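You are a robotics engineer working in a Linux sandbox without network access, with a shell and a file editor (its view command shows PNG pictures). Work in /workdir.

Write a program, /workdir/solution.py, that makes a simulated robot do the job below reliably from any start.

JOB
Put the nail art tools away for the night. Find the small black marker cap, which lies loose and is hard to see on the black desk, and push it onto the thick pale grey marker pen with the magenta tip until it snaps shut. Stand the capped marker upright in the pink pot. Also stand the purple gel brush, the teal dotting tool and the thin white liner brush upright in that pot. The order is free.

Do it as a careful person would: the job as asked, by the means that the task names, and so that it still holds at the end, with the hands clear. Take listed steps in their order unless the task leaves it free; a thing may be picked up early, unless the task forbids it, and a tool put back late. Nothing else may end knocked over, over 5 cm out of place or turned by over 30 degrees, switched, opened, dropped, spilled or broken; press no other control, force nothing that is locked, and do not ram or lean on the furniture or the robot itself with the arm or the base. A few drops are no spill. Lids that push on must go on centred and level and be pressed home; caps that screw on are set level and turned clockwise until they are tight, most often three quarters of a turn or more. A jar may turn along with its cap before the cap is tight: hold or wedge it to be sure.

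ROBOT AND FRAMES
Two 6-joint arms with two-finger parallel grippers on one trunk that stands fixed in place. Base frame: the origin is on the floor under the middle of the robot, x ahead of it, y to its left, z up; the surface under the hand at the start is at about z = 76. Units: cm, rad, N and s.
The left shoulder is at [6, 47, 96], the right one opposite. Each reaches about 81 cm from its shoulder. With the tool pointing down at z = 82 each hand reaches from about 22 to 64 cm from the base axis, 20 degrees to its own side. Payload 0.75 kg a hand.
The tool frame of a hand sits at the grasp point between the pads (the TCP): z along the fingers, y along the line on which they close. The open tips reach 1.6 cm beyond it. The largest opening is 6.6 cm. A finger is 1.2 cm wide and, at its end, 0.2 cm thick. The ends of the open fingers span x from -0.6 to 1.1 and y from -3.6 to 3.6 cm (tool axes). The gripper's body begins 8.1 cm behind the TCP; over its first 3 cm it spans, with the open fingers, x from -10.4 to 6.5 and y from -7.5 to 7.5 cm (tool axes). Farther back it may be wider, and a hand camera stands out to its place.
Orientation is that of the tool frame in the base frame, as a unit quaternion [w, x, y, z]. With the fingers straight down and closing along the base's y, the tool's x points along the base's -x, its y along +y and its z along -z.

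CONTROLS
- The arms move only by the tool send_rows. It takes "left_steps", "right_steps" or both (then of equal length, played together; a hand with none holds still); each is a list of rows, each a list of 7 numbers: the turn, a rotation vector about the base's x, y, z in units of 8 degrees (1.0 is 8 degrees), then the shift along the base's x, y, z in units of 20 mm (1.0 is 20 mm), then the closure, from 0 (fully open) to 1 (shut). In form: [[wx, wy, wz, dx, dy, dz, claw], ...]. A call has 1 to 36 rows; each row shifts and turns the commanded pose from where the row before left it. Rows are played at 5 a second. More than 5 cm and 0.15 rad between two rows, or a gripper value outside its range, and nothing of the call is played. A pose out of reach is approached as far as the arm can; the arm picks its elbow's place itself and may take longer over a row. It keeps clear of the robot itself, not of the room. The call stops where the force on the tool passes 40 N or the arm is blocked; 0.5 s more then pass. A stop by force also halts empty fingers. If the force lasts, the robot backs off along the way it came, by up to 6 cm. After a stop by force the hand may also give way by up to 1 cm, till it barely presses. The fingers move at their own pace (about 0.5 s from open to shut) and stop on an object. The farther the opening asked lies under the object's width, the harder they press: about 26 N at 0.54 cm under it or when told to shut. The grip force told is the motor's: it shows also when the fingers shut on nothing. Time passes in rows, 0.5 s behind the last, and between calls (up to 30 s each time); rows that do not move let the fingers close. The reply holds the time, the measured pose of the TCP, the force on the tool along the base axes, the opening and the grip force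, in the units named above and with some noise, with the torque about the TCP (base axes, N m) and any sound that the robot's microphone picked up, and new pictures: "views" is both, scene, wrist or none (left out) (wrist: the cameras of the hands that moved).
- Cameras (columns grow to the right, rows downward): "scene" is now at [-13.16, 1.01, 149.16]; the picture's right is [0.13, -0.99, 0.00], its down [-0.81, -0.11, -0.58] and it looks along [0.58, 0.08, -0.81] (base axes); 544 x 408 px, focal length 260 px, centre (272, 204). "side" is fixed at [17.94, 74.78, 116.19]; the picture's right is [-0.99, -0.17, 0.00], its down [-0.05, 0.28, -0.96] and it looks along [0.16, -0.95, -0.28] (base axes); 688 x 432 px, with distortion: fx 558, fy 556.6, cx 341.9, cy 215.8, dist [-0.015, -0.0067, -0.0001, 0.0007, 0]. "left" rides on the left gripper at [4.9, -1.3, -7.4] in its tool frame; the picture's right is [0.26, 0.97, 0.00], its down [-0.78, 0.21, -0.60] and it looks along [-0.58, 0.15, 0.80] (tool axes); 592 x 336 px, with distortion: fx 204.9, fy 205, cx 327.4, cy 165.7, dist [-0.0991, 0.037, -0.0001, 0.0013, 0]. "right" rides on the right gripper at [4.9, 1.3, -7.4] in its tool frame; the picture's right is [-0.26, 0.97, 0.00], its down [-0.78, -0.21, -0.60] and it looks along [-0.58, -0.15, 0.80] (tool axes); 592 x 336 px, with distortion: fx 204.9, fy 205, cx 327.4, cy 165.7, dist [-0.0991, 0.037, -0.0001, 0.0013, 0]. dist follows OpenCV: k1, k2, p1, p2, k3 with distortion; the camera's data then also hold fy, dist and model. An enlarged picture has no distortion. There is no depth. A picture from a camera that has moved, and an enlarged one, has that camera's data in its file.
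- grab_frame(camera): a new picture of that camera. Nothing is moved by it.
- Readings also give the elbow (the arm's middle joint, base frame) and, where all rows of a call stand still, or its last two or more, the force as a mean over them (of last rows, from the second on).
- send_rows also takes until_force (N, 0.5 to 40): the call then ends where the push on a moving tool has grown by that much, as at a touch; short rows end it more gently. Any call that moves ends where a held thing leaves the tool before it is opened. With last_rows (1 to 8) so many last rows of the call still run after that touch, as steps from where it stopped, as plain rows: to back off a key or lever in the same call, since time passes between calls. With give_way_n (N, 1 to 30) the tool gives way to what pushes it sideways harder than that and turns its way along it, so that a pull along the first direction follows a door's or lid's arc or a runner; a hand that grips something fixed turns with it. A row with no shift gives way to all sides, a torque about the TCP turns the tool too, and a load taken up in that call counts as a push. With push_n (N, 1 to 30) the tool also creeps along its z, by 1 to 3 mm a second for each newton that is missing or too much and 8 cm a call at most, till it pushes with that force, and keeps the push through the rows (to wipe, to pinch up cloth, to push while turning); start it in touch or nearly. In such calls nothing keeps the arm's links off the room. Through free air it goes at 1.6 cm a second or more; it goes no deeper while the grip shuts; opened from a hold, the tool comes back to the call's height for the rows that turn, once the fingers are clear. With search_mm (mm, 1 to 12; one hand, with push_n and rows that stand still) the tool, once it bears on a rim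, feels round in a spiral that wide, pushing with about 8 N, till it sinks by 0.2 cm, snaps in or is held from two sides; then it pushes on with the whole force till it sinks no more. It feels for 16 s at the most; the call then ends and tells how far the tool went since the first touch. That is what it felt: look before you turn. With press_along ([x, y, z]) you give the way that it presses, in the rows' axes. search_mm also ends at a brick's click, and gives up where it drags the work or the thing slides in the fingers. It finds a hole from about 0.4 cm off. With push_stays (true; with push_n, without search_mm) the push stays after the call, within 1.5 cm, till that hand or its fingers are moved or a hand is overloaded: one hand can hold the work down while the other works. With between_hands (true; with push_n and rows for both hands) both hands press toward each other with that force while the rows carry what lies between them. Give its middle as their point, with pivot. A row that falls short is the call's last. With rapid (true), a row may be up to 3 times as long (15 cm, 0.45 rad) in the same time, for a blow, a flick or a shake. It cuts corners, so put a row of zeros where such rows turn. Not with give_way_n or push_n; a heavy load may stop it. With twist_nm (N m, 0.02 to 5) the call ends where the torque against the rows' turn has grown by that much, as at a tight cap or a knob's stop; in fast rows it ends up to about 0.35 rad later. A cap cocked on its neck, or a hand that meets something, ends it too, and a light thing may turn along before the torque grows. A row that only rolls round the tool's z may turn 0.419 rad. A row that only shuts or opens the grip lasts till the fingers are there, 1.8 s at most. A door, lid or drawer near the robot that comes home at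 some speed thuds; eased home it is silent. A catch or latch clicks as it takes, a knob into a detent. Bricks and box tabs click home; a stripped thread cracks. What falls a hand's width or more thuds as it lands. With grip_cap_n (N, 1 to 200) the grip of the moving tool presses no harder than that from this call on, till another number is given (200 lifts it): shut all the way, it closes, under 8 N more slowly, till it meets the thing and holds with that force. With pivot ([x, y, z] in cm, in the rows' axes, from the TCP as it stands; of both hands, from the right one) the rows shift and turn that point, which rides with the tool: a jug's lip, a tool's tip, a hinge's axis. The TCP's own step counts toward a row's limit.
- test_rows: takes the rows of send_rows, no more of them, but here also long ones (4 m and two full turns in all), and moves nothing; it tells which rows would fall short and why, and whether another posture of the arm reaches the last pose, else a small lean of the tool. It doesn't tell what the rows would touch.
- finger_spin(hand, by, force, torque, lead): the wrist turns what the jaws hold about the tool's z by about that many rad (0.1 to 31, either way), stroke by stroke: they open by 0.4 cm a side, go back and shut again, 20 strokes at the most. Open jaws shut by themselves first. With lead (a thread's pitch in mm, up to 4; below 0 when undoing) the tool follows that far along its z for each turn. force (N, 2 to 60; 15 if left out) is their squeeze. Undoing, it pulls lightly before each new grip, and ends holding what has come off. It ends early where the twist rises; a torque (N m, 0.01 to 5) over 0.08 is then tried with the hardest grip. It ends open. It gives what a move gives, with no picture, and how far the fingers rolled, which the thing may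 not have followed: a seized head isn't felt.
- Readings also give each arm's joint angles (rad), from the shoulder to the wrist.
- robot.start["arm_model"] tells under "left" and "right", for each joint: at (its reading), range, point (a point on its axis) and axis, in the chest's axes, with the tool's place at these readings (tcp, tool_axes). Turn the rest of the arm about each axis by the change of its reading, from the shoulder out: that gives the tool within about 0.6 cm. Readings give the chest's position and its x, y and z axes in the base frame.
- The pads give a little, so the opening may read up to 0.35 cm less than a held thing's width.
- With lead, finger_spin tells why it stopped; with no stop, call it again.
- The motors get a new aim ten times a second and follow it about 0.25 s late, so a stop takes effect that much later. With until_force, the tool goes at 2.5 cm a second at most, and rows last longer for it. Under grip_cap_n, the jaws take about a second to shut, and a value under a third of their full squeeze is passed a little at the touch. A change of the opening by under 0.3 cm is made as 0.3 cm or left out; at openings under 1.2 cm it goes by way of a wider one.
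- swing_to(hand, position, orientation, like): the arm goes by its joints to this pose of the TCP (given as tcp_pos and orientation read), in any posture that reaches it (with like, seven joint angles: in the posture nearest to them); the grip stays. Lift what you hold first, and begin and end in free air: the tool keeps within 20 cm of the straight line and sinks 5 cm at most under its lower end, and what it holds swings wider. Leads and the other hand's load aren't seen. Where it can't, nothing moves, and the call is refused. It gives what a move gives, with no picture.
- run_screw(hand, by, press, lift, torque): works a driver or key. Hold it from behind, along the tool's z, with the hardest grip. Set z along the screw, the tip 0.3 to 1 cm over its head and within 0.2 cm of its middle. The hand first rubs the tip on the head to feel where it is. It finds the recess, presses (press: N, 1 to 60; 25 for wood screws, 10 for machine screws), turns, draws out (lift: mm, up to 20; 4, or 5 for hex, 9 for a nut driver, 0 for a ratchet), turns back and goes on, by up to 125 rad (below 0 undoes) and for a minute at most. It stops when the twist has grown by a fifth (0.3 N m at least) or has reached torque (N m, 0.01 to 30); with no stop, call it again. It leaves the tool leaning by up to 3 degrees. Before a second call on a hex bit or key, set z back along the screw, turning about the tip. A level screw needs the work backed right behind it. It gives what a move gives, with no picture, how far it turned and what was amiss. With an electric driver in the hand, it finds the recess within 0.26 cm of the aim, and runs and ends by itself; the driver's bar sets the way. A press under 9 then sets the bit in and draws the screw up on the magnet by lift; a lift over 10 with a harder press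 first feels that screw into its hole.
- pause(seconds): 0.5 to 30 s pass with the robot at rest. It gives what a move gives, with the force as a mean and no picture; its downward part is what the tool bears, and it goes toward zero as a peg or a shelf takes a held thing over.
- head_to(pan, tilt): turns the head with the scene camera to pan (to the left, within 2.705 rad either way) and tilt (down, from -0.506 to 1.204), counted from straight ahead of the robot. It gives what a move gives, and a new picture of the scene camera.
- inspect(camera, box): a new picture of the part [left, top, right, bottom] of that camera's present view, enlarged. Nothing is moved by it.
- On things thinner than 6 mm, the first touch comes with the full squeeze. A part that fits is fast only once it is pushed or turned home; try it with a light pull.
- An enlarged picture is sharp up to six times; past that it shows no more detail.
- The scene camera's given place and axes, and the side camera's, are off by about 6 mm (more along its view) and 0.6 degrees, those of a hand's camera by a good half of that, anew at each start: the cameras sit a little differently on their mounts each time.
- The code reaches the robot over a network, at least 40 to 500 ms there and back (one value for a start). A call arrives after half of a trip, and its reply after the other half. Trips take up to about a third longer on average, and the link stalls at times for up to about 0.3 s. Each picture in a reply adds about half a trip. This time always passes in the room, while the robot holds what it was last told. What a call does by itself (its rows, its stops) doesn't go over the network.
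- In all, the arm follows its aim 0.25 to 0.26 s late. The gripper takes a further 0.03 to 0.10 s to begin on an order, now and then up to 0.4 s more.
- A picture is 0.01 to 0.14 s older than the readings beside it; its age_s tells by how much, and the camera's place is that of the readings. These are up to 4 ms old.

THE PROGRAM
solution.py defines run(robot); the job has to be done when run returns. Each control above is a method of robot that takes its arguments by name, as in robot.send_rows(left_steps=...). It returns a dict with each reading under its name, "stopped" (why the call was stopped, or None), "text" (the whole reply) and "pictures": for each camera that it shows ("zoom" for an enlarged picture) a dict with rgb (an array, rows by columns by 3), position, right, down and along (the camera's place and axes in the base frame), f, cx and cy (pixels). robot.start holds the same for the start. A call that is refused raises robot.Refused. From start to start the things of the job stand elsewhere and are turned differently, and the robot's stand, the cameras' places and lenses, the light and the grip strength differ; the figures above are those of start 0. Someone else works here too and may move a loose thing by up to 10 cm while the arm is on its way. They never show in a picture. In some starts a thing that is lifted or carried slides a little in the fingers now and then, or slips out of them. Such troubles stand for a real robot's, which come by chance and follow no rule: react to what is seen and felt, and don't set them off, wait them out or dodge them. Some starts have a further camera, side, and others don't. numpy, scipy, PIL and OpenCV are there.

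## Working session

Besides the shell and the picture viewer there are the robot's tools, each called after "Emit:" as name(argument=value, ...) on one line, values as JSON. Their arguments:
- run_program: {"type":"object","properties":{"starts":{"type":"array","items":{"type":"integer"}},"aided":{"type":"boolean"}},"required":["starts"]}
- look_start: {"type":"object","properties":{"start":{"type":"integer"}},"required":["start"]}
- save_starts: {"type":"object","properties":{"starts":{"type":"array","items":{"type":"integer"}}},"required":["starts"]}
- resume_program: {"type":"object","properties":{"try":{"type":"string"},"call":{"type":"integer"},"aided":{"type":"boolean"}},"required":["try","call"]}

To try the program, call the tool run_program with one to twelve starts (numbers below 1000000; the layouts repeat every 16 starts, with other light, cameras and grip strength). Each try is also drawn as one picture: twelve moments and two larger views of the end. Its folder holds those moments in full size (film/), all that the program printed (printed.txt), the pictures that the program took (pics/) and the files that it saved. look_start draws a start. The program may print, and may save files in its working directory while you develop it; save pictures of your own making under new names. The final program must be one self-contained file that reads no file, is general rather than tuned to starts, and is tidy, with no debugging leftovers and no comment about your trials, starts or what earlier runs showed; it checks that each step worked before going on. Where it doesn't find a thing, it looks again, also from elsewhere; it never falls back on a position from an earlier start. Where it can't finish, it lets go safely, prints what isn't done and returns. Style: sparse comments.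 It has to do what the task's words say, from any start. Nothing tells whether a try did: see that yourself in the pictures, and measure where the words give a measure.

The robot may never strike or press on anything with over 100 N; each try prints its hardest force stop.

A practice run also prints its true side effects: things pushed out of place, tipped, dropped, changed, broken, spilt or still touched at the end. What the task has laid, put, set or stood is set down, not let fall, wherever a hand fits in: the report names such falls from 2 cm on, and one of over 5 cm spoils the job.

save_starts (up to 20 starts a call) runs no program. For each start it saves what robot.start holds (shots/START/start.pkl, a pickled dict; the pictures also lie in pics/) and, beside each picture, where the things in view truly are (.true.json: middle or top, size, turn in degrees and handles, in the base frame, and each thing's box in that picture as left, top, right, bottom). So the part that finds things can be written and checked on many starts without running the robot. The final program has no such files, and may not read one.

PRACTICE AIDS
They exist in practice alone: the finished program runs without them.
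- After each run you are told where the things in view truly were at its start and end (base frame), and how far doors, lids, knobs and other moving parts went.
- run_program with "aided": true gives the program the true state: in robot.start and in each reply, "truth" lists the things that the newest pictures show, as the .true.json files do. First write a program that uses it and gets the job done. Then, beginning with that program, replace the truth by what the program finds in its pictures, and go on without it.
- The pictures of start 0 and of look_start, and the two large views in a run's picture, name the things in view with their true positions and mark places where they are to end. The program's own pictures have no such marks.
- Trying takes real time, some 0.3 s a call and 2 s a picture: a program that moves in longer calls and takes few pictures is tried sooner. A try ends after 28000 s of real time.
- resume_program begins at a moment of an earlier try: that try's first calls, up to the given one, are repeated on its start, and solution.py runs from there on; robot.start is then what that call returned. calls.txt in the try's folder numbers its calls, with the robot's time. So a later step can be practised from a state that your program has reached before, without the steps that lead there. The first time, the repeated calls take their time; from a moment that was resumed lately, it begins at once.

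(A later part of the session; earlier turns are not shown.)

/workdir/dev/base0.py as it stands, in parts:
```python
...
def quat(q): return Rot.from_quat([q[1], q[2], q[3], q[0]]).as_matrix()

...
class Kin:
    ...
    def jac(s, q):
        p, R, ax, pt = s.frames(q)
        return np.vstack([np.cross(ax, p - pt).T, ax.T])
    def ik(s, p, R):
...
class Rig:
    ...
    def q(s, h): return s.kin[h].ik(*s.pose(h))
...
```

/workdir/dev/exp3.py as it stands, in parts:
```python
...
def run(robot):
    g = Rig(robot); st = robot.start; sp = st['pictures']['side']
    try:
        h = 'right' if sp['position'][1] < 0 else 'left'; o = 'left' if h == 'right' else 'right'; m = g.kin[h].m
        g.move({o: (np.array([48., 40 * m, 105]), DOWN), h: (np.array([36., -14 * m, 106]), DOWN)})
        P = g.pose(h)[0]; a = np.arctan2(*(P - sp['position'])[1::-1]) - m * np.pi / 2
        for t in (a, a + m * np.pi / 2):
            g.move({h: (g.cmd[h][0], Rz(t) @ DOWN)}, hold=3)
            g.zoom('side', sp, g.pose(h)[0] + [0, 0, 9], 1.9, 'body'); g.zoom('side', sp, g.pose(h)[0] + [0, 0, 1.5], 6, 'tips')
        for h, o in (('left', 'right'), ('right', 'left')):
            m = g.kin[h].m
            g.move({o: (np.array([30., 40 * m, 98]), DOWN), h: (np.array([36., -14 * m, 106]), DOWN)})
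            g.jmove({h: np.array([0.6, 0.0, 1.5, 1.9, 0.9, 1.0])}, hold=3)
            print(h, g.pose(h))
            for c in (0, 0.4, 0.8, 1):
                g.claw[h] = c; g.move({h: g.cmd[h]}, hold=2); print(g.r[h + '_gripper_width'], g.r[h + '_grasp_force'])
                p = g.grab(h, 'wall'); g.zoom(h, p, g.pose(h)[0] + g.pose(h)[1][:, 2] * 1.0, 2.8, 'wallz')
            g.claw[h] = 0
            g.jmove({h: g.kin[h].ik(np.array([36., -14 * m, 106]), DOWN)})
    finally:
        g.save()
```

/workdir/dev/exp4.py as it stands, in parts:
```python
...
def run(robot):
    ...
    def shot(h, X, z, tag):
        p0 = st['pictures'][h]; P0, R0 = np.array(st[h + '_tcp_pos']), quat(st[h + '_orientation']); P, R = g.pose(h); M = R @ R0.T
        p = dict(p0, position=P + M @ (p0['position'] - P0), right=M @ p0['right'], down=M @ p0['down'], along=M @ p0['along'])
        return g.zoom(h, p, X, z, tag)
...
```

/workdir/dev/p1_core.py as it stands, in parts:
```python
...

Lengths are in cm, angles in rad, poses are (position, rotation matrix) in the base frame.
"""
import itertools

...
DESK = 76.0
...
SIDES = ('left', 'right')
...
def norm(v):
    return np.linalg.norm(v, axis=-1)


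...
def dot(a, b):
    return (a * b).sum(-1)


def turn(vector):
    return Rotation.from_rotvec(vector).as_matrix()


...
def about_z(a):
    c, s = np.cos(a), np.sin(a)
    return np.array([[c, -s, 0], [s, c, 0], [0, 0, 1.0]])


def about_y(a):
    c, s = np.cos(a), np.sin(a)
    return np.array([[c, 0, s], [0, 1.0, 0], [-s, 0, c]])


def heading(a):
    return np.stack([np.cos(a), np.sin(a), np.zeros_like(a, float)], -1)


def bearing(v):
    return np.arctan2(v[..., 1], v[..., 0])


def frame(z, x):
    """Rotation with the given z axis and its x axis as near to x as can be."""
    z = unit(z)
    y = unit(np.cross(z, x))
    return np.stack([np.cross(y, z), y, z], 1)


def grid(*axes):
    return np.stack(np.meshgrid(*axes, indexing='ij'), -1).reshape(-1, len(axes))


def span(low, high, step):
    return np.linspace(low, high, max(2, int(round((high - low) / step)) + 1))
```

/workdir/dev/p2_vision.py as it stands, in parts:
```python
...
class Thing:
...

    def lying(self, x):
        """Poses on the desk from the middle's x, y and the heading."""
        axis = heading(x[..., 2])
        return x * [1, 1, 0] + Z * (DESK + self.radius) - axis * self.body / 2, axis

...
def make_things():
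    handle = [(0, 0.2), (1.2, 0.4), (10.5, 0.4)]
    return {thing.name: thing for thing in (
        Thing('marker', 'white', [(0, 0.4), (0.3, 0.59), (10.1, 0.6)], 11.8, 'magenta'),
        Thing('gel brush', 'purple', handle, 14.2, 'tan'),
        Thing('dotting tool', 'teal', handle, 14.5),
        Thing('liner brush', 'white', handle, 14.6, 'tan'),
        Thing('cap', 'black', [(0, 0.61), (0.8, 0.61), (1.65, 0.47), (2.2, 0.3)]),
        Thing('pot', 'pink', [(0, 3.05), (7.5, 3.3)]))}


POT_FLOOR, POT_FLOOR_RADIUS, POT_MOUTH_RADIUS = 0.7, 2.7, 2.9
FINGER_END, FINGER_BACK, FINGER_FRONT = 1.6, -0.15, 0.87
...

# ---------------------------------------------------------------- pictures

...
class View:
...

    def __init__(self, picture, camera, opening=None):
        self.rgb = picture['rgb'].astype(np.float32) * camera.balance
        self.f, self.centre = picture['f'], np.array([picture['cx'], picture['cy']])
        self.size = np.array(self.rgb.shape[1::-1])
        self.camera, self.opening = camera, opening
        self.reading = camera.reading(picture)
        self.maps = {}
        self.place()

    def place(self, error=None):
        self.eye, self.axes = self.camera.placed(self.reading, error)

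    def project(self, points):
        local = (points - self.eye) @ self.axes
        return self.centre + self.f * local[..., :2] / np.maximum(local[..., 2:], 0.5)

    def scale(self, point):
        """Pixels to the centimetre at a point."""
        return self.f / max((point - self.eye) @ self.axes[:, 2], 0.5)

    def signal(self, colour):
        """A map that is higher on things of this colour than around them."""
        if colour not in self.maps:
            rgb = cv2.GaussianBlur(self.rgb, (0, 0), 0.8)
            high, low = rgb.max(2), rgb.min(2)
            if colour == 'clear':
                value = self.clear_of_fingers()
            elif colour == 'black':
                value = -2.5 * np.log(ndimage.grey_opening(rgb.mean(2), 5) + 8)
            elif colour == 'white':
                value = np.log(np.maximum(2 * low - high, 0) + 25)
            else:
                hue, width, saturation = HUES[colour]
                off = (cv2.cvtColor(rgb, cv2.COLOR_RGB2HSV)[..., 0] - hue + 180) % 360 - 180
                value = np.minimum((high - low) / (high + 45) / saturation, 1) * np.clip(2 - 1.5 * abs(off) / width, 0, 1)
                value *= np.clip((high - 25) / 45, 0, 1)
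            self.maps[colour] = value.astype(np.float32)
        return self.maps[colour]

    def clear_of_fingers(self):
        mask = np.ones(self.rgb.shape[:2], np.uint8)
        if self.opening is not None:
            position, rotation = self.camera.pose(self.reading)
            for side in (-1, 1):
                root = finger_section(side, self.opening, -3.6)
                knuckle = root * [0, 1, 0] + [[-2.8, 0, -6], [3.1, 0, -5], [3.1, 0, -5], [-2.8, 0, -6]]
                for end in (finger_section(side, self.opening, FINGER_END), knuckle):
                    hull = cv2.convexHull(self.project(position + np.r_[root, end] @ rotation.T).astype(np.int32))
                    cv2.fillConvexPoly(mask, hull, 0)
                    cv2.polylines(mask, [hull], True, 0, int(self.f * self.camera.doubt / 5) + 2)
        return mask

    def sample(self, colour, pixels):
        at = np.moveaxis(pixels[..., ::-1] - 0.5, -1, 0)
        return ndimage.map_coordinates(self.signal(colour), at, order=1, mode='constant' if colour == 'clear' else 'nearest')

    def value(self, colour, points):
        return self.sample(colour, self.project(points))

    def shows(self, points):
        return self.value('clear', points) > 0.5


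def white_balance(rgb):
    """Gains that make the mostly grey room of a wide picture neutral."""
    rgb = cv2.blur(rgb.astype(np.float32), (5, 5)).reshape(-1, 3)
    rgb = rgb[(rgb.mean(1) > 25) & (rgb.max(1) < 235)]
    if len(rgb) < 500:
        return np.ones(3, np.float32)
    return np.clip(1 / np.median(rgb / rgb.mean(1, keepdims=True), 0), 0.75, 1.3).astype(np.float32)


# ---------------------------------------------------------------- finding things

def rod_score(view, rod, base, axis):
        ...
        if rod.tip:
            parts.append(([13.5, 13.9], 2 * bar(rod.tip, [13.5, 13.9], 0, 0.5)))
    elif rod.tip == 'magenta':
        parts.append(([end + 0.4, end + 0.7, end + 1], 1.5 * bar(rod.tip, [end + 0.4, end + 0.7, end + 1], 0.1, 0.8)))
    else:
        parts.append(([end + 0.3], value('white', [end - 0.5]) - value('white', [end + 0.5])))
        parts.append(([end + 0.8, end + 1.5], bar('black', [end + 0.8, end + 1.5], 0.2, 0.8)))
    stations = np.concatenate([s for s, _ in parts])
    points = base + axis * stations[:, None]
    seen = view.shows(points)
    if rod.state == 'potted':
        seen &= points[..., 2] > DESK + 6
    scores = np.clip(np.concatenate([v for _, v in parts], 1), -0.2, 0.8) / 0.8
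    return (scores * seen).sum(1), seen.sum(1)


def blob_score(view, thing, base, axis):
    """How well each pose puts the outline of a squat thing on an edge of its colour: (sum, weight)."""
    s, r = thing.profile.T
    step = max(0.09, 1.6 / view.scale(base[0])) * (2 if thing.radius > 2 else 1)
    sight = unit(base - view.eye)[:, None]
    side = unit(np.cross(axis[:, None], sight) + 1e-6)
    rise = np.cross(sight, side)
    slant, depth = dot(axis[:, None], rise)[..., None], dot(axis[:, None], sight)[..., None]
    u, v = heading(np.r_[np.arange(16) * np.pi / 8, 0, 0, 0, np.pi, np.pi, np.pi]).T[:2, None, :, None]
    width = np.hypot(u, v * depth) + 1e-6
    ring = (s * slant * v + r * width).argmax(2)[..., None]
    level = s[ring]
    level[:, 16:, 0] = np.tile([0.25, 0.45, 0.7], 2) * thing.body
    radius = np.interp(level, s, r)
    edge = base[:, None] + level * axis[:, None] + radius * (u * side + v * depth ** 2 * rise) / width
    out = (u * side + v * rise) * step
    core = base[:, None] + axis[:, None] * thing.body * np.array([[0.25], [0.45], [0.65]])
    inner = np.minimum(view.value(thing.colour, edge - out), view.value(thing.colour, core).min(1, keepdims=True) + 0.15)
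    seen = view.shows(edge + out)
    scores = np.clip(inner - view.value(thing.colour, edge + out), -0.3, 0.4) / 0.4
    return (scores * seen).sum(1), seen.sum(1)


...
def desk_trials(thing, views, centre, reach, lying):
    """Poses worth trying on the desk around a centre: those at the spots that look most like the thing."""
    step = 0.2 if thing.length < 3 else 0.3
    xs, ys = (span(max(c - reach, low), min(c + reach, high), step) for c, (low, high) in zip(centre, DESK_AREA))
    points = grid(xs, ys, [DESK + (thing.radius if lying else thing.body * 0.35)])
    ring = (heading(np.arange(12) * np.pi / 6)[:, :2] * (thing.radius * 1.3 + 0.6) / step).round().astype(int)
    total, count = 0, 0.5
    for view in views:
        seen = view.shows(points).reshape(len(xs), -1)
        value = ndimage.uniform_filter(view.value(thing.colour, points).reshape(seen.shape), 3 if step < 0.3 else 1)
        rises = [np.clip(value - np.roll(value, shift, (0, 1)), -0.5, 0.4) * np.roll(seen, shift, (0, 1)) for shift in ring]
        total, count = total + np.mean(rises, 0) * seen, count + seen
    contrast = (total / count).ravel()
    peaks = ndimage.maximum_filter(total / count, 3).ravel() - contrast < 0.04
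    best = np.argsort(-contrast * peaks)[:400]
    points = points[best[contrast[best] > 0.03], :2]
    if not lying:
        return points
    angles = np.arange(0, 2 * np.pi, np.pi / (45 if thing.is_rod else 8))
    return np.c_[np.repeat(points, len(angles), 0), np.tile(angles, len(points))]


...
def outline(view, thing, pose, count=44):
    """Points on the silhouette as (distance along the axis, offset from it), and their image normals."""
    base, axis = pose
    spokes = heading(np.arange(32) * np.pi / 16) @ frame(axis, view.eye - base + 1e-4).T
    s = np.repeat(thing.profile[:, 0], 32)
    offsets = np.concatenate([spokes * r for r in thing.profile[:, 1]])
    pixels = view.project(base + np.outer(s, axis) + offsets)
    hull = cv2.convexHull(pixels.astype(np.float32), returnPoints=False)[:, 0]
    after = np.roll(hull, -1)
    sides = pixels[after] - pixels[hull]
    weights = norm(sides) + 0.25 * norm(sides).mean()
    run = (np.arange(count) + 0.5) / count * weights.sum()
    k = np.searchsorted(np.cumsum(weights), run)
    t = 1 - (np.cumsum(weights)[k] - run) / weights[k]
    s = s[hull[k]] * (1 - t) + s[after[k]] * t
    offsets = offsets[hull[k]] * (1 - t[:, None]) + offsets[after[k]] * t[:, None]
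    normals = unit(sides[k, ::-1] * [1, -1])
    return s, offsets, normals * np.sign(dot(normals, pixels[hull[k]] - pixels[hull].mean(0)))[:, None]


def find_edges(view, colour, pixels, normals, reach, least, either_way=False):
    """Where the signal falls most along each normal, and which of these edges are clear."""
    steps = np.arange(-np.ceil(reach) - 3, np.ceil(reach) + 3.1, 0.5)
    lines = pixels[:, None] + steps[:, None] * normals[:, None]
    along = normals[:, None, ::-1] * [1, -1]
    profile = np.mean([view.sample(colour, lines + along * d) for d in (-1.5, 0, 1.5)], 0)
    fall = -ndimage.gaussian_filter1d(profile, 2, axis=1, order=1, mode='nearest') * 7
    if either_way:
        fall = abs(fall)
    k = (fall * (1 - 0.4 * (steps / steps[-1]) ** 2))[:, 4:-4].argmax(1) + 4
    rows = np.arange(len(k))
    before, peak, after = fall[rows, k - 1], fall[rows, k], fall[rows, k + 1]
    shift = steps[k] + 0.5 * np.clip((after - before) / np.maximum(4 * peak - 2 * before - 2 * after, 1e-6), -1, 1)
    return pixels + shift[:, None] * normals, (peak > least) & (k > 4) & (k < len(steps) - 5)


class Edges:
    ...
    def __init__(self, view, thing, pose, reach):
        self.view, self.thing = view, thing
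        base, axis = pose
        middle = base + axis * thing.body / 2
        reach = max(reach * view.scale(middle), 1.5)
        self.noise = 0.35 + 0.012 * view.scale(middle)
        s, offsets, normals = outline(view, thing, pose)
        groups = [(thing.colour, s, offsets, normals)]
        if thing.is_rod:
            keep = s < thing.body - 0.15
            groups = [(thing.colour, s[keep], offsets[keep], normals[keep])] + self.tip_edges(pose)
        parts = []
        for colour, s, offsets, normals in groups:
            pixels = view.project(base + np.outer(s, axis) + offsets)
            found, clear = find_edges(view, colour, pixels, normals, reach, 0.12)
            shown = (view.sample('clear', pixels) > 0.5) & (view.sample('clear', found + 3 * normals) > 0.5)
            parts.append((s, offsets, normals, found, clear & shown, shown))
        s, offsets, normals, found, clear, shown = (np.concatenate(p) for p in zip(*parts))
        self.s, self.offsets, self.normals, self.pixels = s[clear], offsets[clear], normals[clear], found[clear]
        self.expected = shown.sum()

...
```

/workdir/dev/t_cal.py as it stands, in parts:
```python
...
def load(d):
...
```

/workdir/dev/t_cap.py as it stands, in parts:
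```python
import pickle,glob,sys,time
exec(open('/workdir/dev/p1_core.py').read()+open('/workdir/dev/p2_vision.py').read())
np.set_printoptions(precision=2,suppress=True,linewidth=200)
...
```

View /workdir/v/m.png

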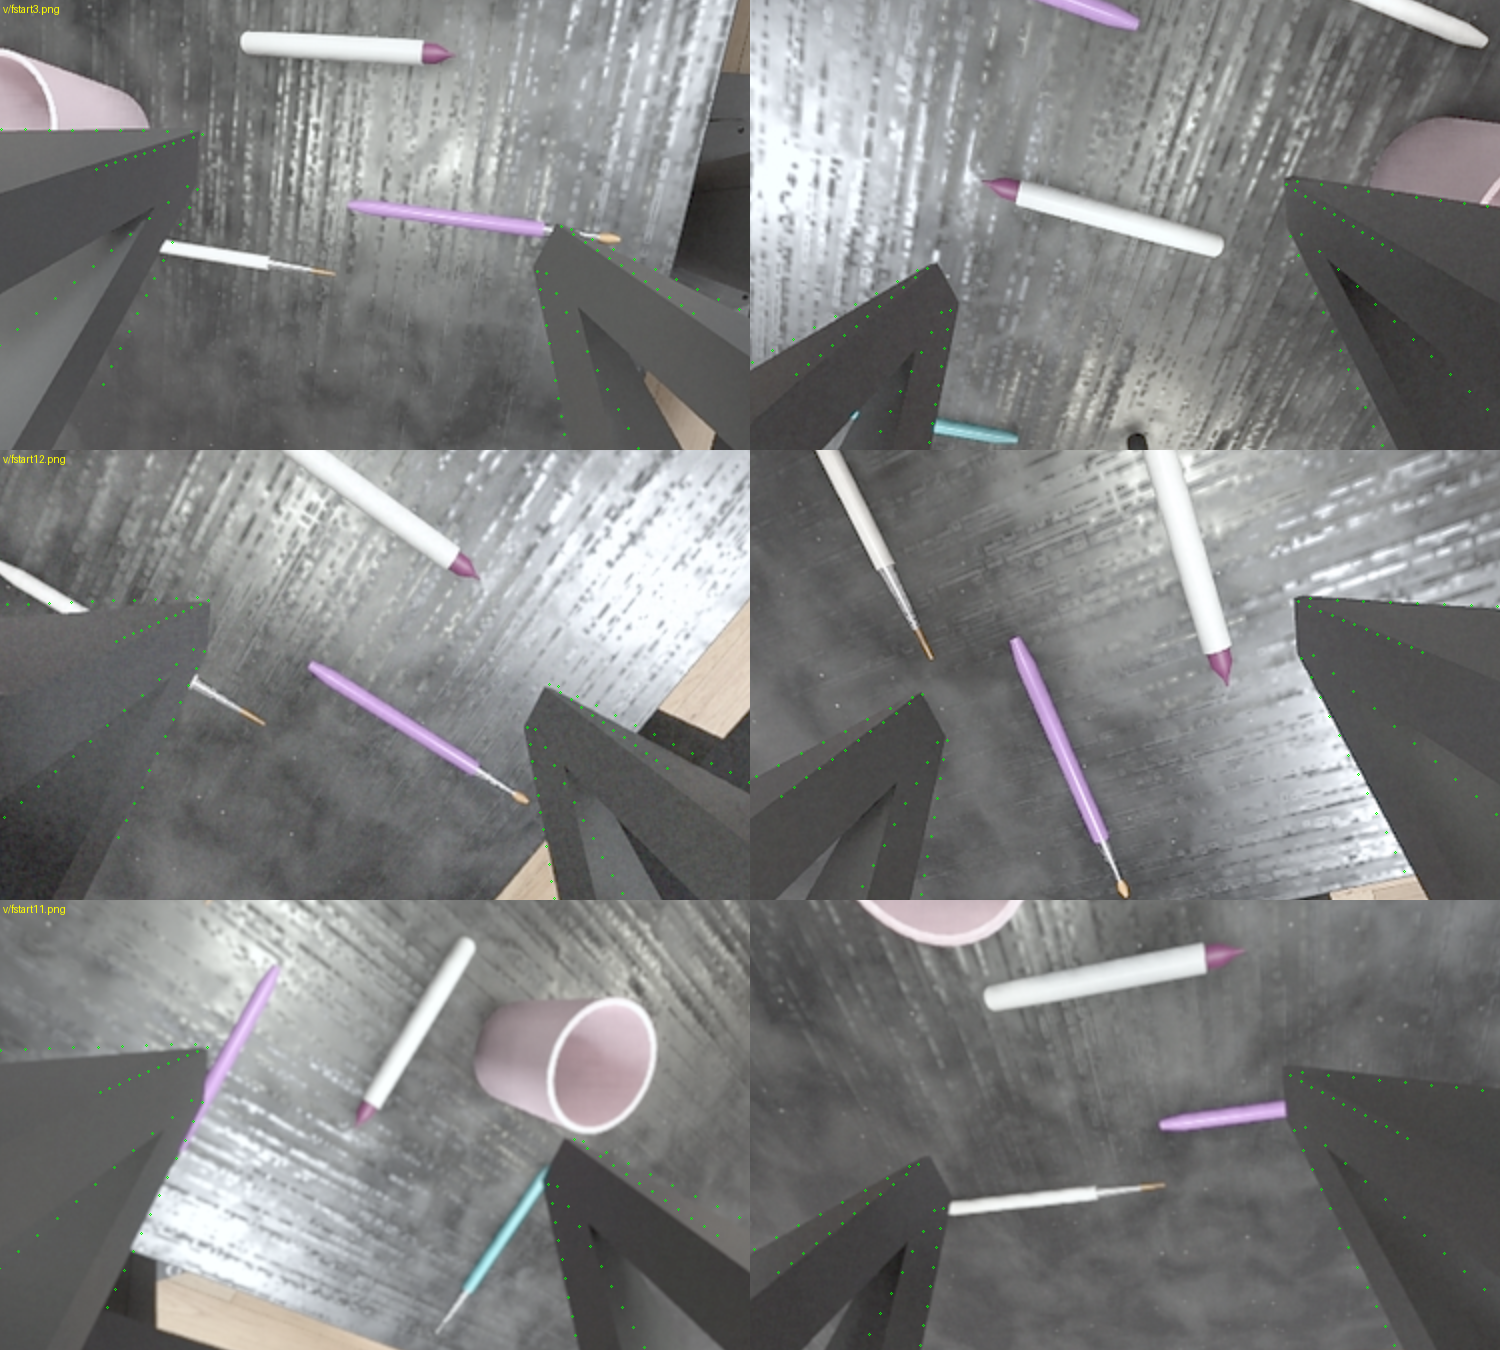

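```bash
cd /workdir
python3 - <<'E'
s=open('/workdir/dev/p2_vision.py').read()
# shapes and occlusion
old=s[s.index("POT_FLOOR, POT_FLOOR_RADIUS"):s.index("# ---------------------------------------------------------------- pictures")]
new='''POT_FLOOR, POT_MOUTH = 0.7, 2.9
FULL_OPENING = 6.6
FINGERTIP = np.array([0.36, 0, 1.6])
FINGERTIP_HALF_WIDTH = 0.51
GRIPPER_BODY = [[(-2.2, 2.2), (-7.7, 7.7), (-10.5, -7.6)], [(-3.6, 3.6), (-4.5, 4.5), (-10.5, -7.6)],
                [(-11.6, -3), (-2.5, 2.5), (-15.2, -9.8)], [(-3.8, 3), (-3, 3), (-23, -10)],
                [(2, 6.7), (-3.2, 3.2), (-11, -7.2)]]


def finger_section(side, opening, z):
    depth = FINGERTIP[2] - z
    xs = FINGERTIP[0] - FINGERTIP_HALF_WIDTH - 0.4 * min(depth, 6.5), FINGERTIP[0] + FINGERTIP_HALF_WIDTH + 0.235 * depth
    ys = opening / 2 + 0.078 * depth, opening / 2 + 0.19 + 0.47 * min(depth, 6.5)
    return grid(xs, side * np.array(ys), [z])


@functools.cache
def hand_shape(opening):
    """The gripper as convex parts of eight corners each in the tool frame: ten of the fingers, then the body."""
    levels = (1.6, 0.6, -0.6, -2.2, -4.6, -7.6)
    fingers = [np.r_[finger_section(side, opening, a), finger_section(side, opening, b)]
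               for a, b in zip(levels, levels[1:]) for side in (-1, 1)]
    return np.array(fingers + [grid(*box) for box in GRIPPER_BODY])


'''
s=s.replace(old,new)
old=s[s.index("    def __init__(self, picture, camera, opening=None):"):s.index("    def place(self")]
new='''    def __init__(self, picture, camera, blocks=(), pot=None):
        self.rgb = picture['rgb'].astype(np.float32) * camera.balance
        self.f, self.centre = picture['f'], np.array([picture['cx'], picture['cy']])
        self.camera, self.reading, self.pot, self.maps = camera, camera.reading(picture), pot, {}
        self.place()
        self.depth = np.full(self.rgb.shape[:2], 1e3, np.float32)
        for corners in sorted(blocks, key=lambda corners: -norm(corners.mean(0) - self.eye)):
            if ((corners - self.eye) @ self.axes[:, 2]).min() > 1:
                distance = norm(corners.mean(0) - self.eye)
                hull = cv2.convexHull(self.project(corners).astype(np.int32))
                cv2.fillConvexPoly(self.depth, hull, distance)
                cv2.polylines(self.depth, [hull], True, distance, int(2 * self.f * camera.doubt / distance) + 1)

'''
s=s.replace(old,new)
s=s.replace("""            if colour == 'clear':
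                value = self.clear_of_fingers()
            elif colour == 'black':""","""            if colour == 'black':""")
old=s[s.index("    def clear_of_fingers"):s.index("def white_balance")]
new='''    def sample(self, colour, pixels):
        return ndimage.map_coordinates(self.signal(colour), np.moveaxis(pixels[..., ::-1] - 0.5, -1, 0), order=1, mode='nearest')

    def value(self, colour, points):
        return self.sample(colour, self.project(points))

    def shows(self, points, colour=None):
        """Which points are in the picture and not behind a hand or the pot. Black is lost in front of a hand too."""
        ray = points - self.eye
        at = np.moveaxis(self.project(points)[..., ::-1] - 0.5, -1, 0)
        seen = ndimage.map_coordinates(self.depth, at, order=0) > (500 if colour == 'black' else norm(ray))
        if self.pot is not None and colour != 'pink':
            flat, offset = ray[..., :2], (self.pot.base - self.eye)[:2]
            square = dot(flat, flat) + 1e-9
            middle = flat @ offset / square
            half = middle ** 2 - (offset @ offset - self.pot.radius ** 2) / square
            for t in (middle - np.sqrt(abs(half)), middle + np.sqrt(abs(half))):
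                seen &= (half < 0) | (t < 0) | (t > 1) | (self.eye[2] + t * ray[..., 2] > DESK + self.pot.length)
        return seen


'''
s=s.replace(old,new)
s=s.replace("""    points = base + axis * stations[:, None]
    seen = view.shows(points)
    if rod.state == 'potted':
        seen &= points[..., 2] > DESK + 6
""","""    seen = view.shows(base + axis * stations[:, None])
""")
s=s.replace("seen = view.shows(edge + out)\n","seen = view.shows(edge + out, thing.colour)\n")
s=s.replace("seen = view.shows(points).reshape","seen = view.shows(points, thing.colour).reshape")
s=s.replace("""            pixels = view.project(base + np.outer(s, axis) + offsets)
            found, clear = find_edges(view, colour, pixels, normals, reach, 0.12)
            shown = (view.sample('clear', pixels) > 0.5) & (view.sample('clear', found + 3 * normals) > 0.5)
""","""            points = base + np.outer(s, axis) + offsets
            found, clear = find_edges(view, colour, view.project(points), normals, reach)
            outward = normals @ view.axes[:, :2].T * 3 / view.scale(middle)
            shown = view.shows(points, colour) & view.shows(points + outward, colour)
""")
s=s.replace("def find_edges(view, colour, pixels, normals, reach, least, either_way=False):","def find_edges(view, colour, pixels, normals, reach):")
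s=s.replace("""    if either_way:
        fall = abs(fall)
""","").replace("(peak > least)","(peak > 0.12)")
s=s.replace("self.noise = 0.35 + 0.012 * view.scale(middle)","self.noise = 0.5 + 0.015 * view.scale(middle)")
s=s.replace("[(0, 0.4), (0.3, 0.59), (10.1, 0.6)]","[(0, 0.38), (0.3, 0.56), (10.1, 0.58)]")
s=s.replace("""    def place(self, error=None):
        self.eye, self.axes = self.camera.placed(self.reading, error)""","""    def place(self):
        self.eye, self.axes = self.camera.placed(self.reading)""")
s=s.replace("""    def lying(self, x):""","""    def beads(self, pose=None):
        \"\"\"Spheres (x, y, z, radius) that stand for it where clearances are reckoned.\"\"\"
        base, axis = pose or self.pose
        if self.radius > 2:
            ring = heading(np.arange(20) * np.pi / 10) * (self.radius - 0.2)
            points = np.concatenate([base + ring + Z * h for h in span(0.3, self.length - 0.25, 1.2)])
            return np.c_[points, np.full(len(points), 0.25)]
        s = span(0.3, self.length - 0.2, 0.6)
        return np.c_[base + np.outer(s, axis), np.interp(s, *self.profile.T, right=0.6 if self.tip == 'black' else 0.3)]

    def lying(self, x):""")
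open('/workdir/dev/p2_vision.py','w').write(s)
s=open('/workdir/dev/p1_core.py').read().replace("import itertools","import functools\nimport itertools")
open('/workdir/dev/p1_core.py','w').write(s)
E
cat > dev/p3_arm.py <<'E'
# ---------------------------------------------------------------- the robot's geometry and its errors

def camera_pose(picture):
    axes = np.stack([picture['right'], picture['down'], picture['along']], 1)
    return np.array(picture['position'], float), Rotation.from_matrix(axes).as_matrix()


def read_pose(reply, side):
    w, x, y, z = reply[side + '_orientation']
    return np.array(reply[side + '_tcp_pos'], float), Rotation.from_quat([x, y, z, w]).as_matrix()


class Head:
    """The scene camera, kept still. Its error is a shift and a turn in its own axes."""

    name, SPREAD = 'scene', np.array([0.5, 0.5, 0.8, 0.01, 0.01, 0.01])

    def __init__(self, picture):
        self.lens, self.balance = picture, white_balance(picture['rgb'])
        self.error, self.doubt = np.zeros(len(self.SPREAD)), 0.3
        self.q = camera_pose(picture)

    def reading(self, picture):
        return camera_pose(picture)

    def placed(self, reading):
        position, axes = reading
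        return position + axes @ self.error[:3], axes @ turn(self.error[3:])


class Arm:
    """An arm with its gripper and camera. Its error holds the joints' offsets, a shift and a lean of the
    shoulder, and a shift and a turn of the camera's mount."""

    UPPER, FORE, HAND, BEND = 30.585, 30.0, 19.97, 0.19595
    SPREAD = np.array([0.04] * 6 + [0.6] * 3 + [0.006] * 2 + [0.3] * 3 + [0.006] * 3)
    LOW = np.array([-0.8, -1.5, 0.8, -2.7, 0.33, -2.93])
    HIGH = np.array([2.2, 1.12, 2.8, 2.7, 2.1, 2.93])
    BAND = np.array([3, 14, 5, 4, 5, 5]) * 1e-3

    def __init__(self, name, start):
        self.name, self.mirror = name, -1 if name == 'left' else 1
        self.shoulder = np.array([6.0, -47.0 * self.mirror, 96.0])
        self.error, self.doubt = np.zeros(len(self.SPREAD)), 0.6
        self.lens = start['pictures'][name]
        self.balance = white_balance(self.lens['rgb'])
        (position, rotation), (eye, axes) = read_pose(start, name), camera_pose(self.lens)
        self.mount = rotation.T @ (eye - position), rotation.T @ axes
        self.read(start)
        self.aim, self.play, self.claw = self.q, np.zeros(6), 0.0
        self.load = self.hold = None
        self.home = self.inverse(np.array([30, -34 * self.mirror, 102]), frame(-Z, -X))

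    def read(self, reply):
        self.q = self.inverse(*read_pose(reply, self.name))
        self.opening = reply[self.name + '_gripper_width']
        self.force = np.array(reply[self.name + '_contact_force'])

    def chain(self, q):
        """Elbow, wrist and tool rotation for joint angles."""
        waist = about_z(self.mirror * q[0])
        elbow = self.shoulder + waist @ about_y(q[1] + self.BEND)[:, 2] * self.UPPER
        forearm = waist @ about_y(q[1] + q[2])
        rotation = forearm @ about_z(self.mirror * q[3]) @ about_y(q[4]) @ about_z(self.mirror * q[5])
        return elbow, elbow + forearm[:, 2] * self.FORE, rotation

    def forward(self, q):
        _, wrist, rotation = self.chain(q)
        return wrist + rotation[:, 2] * self.HAND, rotation

    def inverse(self, position, rotation):
        wrist = position - rotation[:, 2] * self.HAND - self.shoulder
        cosine = (wrist @ wrist - self.UPPER ** 2 - self.FORE ** 2) / (2 * self.UPPER * self.FORE)
        bend = np.arccos(np.clip(cosine, -1, 1))
        lift = np.arctan2(norm(wrist[:2]), wrist[2]) - np.arctan2(self.FORE * np.sin(bend), self.UPPER + self.FORE * cosine)
        m = (about_z(bearing(wrist)) @ about_y(lift + bend)).T @ rotation
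        return np.array([self.mirror * bearing(wrist), lift - self.BEND, bend + self.BEND, self.mirror * bearing(m[:, 2]),
                         np.arccos(np.clip(m[2, 2], -1, 1)), self.mirror * np.arctan2(m[2, 1], -m[2, 0])])

    def lean(self):
        x, y = self.error[9:11]
        return about_y(y) @ np.roll(about_y(x), -1, (0, 1))

    def pose(self, q=None):
        """Where the tool truly is at these joint readings, or now."""
        position, rotation = self.forward((self.q if q is None else q) + self.error[:6])
        lean = self.lean()
        return self.shoulder + self.error[6:9] + lean @ (position - self.shoulder), lean @ rotation

    def joints(self, pose):
        """The joint readings at which the tool truly is at this pose."""
        back = self.lean().T
        return self.inverse(self.shoulder + back @ (pose[0] - self.shoulder - self.error[6:9]), back @ pose[1]) - self.error[:6]

    def strain(self, q):
        """A cost that grows towards the ends of the joints' useful ranges and is infinite beyond them."""
        slack = np.minimum(q - self.LOW, self.HIGH - q)
        return np.exp(-slack / [0.15, 0.15, 0.25, 0.15, 0.15, 0.15]).sum() if slack.min() > 0 else np.inf

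    def reading(self, picture):
        eye, axes = camera_pose(picture)
        rotation = axes @ self.mount[1].T
        return self.inverse(eye - rotation @ self.mount[0], rotation)

    def placed(self, q):
        position, rotation = self.pose(q)
        return position + rotation @ (self.mount[0] + self.error[11:14]), rotation @ turn(self.error[14:17]) @ self.mount[1]

    def parts(self, pose=None, opening=None):
        position, rotation = pose or self.pose()
        return position + hand_shape(round(self.opening if opening is None else opening, 1)) @ rotation.T

    def beads(self, pose=None, opening=None):
        """Spheres over the hand and along the forearm."""
        pose = pose or self.pose()
        parts = self.parts(pose, opening)
        shares = grid(*[span(0, 1, 0.25)] * 3)[:, None]
        weights = np.prod(np.where(grid([0, 1], [0, 1], [0, 1]), shares, 1 - shares), 2)
        points = np.concatenate([parts[:10].reshape(-1, 3), (weights @ parts[10:]).reshape(-1, 3)])
        forearm = np.linspace(*self.chain(self.joints(pose))[:2], 12)
        return np.r_[np.c_[points, np.full(len(points), 0.2)], np.c_[forearm, np.full(12, 4.5)]]

    def carried(self, pose=None):
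        """The pose of the load for a pose of the tool."""
        position, rotation = pose or self.pose()
        return position + rotation @ self.hold[0], rotation @ self.hold[1]

    def note_hold(self):
        self.hold = hold_of(self.pose(), self.load.pose)


def hold_of(tool, thing):
    """A thing's pose in the tool frame."""
    return (thing[0] - tool[0]) @ tool[1], thing[1] @ tool[1]


def tool_pose(hold, thing, azimuth):
    """The tool's pose that puts a held thing at a pose, with the fingers pointing along an azimuth."""
    across = Z if abs(hold[1][2]) < 0.7 else -X
    rotation = frame(thing[1], heading(azimuth)) @ frame(hold[1], across).T
    return thing[0] - rotation @ hold[0], rotation


def shifted(pose, shift):
    return pose[0] + shift, pose[1]


def backed(pose, distance):
    return shifted(pose, -distance * pose[1][:, 2])


def headroom(points):
    """Height over what the hand's body must stay above: the desk, the robot's stand and the things all around."""
    x, y, z = points.T
    return (z - DESK - np.clip((x - 53) * 0.5, 0, 2) - np.clip((x - 62) * 4, 0, 30)
            - np.clip((abs(y) - 38) * 1.5, 0, 13) - np.clip((22 - x) * 3, 0, 9)).min()


def bead_gap(a, b):
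    return (norm(a[:, None, :3] - b[:, :3]) - a[:, 3:] - b[:, 3]).min()


def hand_gap(pose, opening, beads):
    """Least distance from a hand to the spheres, or of its body to the room."""
    shape = hand_shape(round(opening, 1))
    local = (beads[:, :3] - pose[0]) @ pose[1]
    near = norm(local + 8 * Z) < 20
    outside = np.maximum(np.maximum(shape.min(1) - local[near, None], local[near, None] - shape.max(1)), 0)
    return min((norm(outside) - beads[near, 3:]).min(initial=6), headroom(pose[0] + shape[10:].reshape(-1, 3) @ pose[1].T))


def crowding(gap, least=0.25):
    return 3 * np.exp(-gap / 0.7) if gap > least else np.inf


E
cat > /tmp/a.py <<'E'
import pickle
exec(''.join(open(f'/workdir/dev/{p}.py').read() for p in('p1_core','p2_vision','p3_arm')))
np.set_printoptions(precision=2,suppress=True,linewidth=220)
st=pickle.load(open('/workdir/shots/0/start.pkl','rb'));A={h:Arm(h,st) for h in SIDES}
a=A['left'];a.error=a.SPREAD*np.random.randn(17);print(a.joints(a.pose())-a.q,a.lean(),turn(np.r_[a.error[9:11],0]));a.error*=0
import json,glob
P=set()
for n in range(16):
    for t in json.load(open(glob.glob(f'/workdir/shots/{n}/pics/*scene.true.json')[0]))['things']:
        if t['name']=='brush pot': p=t['centre'][:2]
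        if t['name']=='marker pen': y0=t['centre'][1]
    print(n,y0,p,end=' | ')
print()
for P in ([40,0],[45,-10],[48,0],[54,3],[54,-12],[60,-15]):
  for h in SIDES:
    o=''
    for az in np.radians(np.arange(-180,180,10)):
        pitch=.4;R=frame(heading(az)*np.cos(pitch)-Z*np.sin(pitch),Z);p=np.r_[P,86.]-R[:,2]*1.3
        s=max(A[h].strain(A[h].joints((p+Z*d,R))) for d in(0,9));o+='.' if s>9 else str(min(int(s*5),9))
    print(P,h.ljust(5),o[:9],o[9:18],o[18:27],o[27:])
E
timeout 100 python3 /tmp/a.py
```

```text
[ 0. -0.  0.  0. -0. -0.] [[ 1.  0.  0.]
 [ 0.  1. -0.]
 [-0.  0.  1.]] [[ 1.  0.  0.]
 [ 0.  1. -0.]
 [-0.  0.  1.]]
0 5.0 [52.6, 2.2] | 1 0.0 [51.9, 0.6] | 2 5.0 [53.2, -6.5] | 3 -5.0 [54.2, 0.9] | 4 0.0 [53.6, -2.2] | 5 5.0 [51.6, 3.0] | 6 -5.0 [53.9, -1.0] | 7 5.0 [47.6, -1.1] | 8 10.0 [53.7, -3.5] | 9 5.0 [54.2, -5.2] | 10 -5.0 [53.8, -3.5] | 11 -5.0 [42.4, -11.9] | 12 -5.0 [53.3, -2.7] | 13 10.0 [51.5, 1.5] | 14 -5.0 [50.6, -7.6] | 15 5.0 [50.8, 1.5] | 
[40, 0] left  .....6210 002..3100 014...... .........
[40, 0] right ......... .......41 00013..20 00126....
[45, -10] left  ........6 32...5237 ......... .........
[45, -10] right ......... .....4100 0013..100 00125....
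[48, 0] left  .......52 111...211 14....... .........
[48, 0] right ......... ........4 1112...11 125......
[54, 3] left  ........7 2113...21 24....... .........
[54, 3] right ......... ......... .325...33 6........
[54, -12] left  ......... ......... ......... .........
[54, -12] right ......... ......310 002..3100 127......
[60, -15] left  ......... ......... ......... .........
[60, -15] right ......... ......421 12...2111 4........
```

```bash
cd /workdir; cat > /tmp/a.py <<'E'
import sys; sys.path.insert(0,'/workdir/dev')
from base0 import *
import glob
np.set_printoptions(precision=2,suppress=True,linewidth=200)
for d in sorted(glob.glob('runs/003_start*/log.pkl')):
    L=pickle.load(open(d,'rb'))
    for h in SIDES:
        k=Kin(h);A=[]
        for e in L:
            r=e['last']
            q=k.ik(np.array(r[h+'_tcp_pos']),quat(r[h+'_orientation']));c=k.ik(*e['cmd'][h])
            J=k.jac(q);J[:3]/=100
            A.append((q,c-q,J.T@np.r_[r[h+'_contact_force'],r[h+'_torque']]))
        q,l,t=map(np.array,zip(*A));ok=abs(np.diff(q,axis=0)).max(1)<.08
        dl,dt=np.diff(l,axis=0)[ok],np.diff(t,axis=0)[ok]
        if len(dl)>5: print(d[9:15],h[0],len(dl),'K',-(dl*dt).sum(0)/(dl*dl).sum(0),'corr',-(dl*dt).sum(0)/np.sqrt((dl*dl).sum(0)*(dt*dt).sum(0)),'tau range',np.percentile(t,95,axis=0)-np.percentile(t,5,axis=0))
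E
timeout 100 python3 /tmp/a.py
```

```text
start0 l 190 K [ 18.68 102.65  27.33  20.69 126.4    0.57] corr [0.09 0.3  0.03 0.4  0.46 0.04] tau range [1.05 3.9  8.94 0.51 5.41 0.15]Traceback (most recent call last):
  File "/tmp/a.py", line 13, in <module>
    A.append((q,c-q,J.T@np.r_[r[h+'_contact_force'],r[h+'_torque']]))
                ~^~
TypeError: unsupported operand type(s) for -: 'NoneType' and 'float'
```

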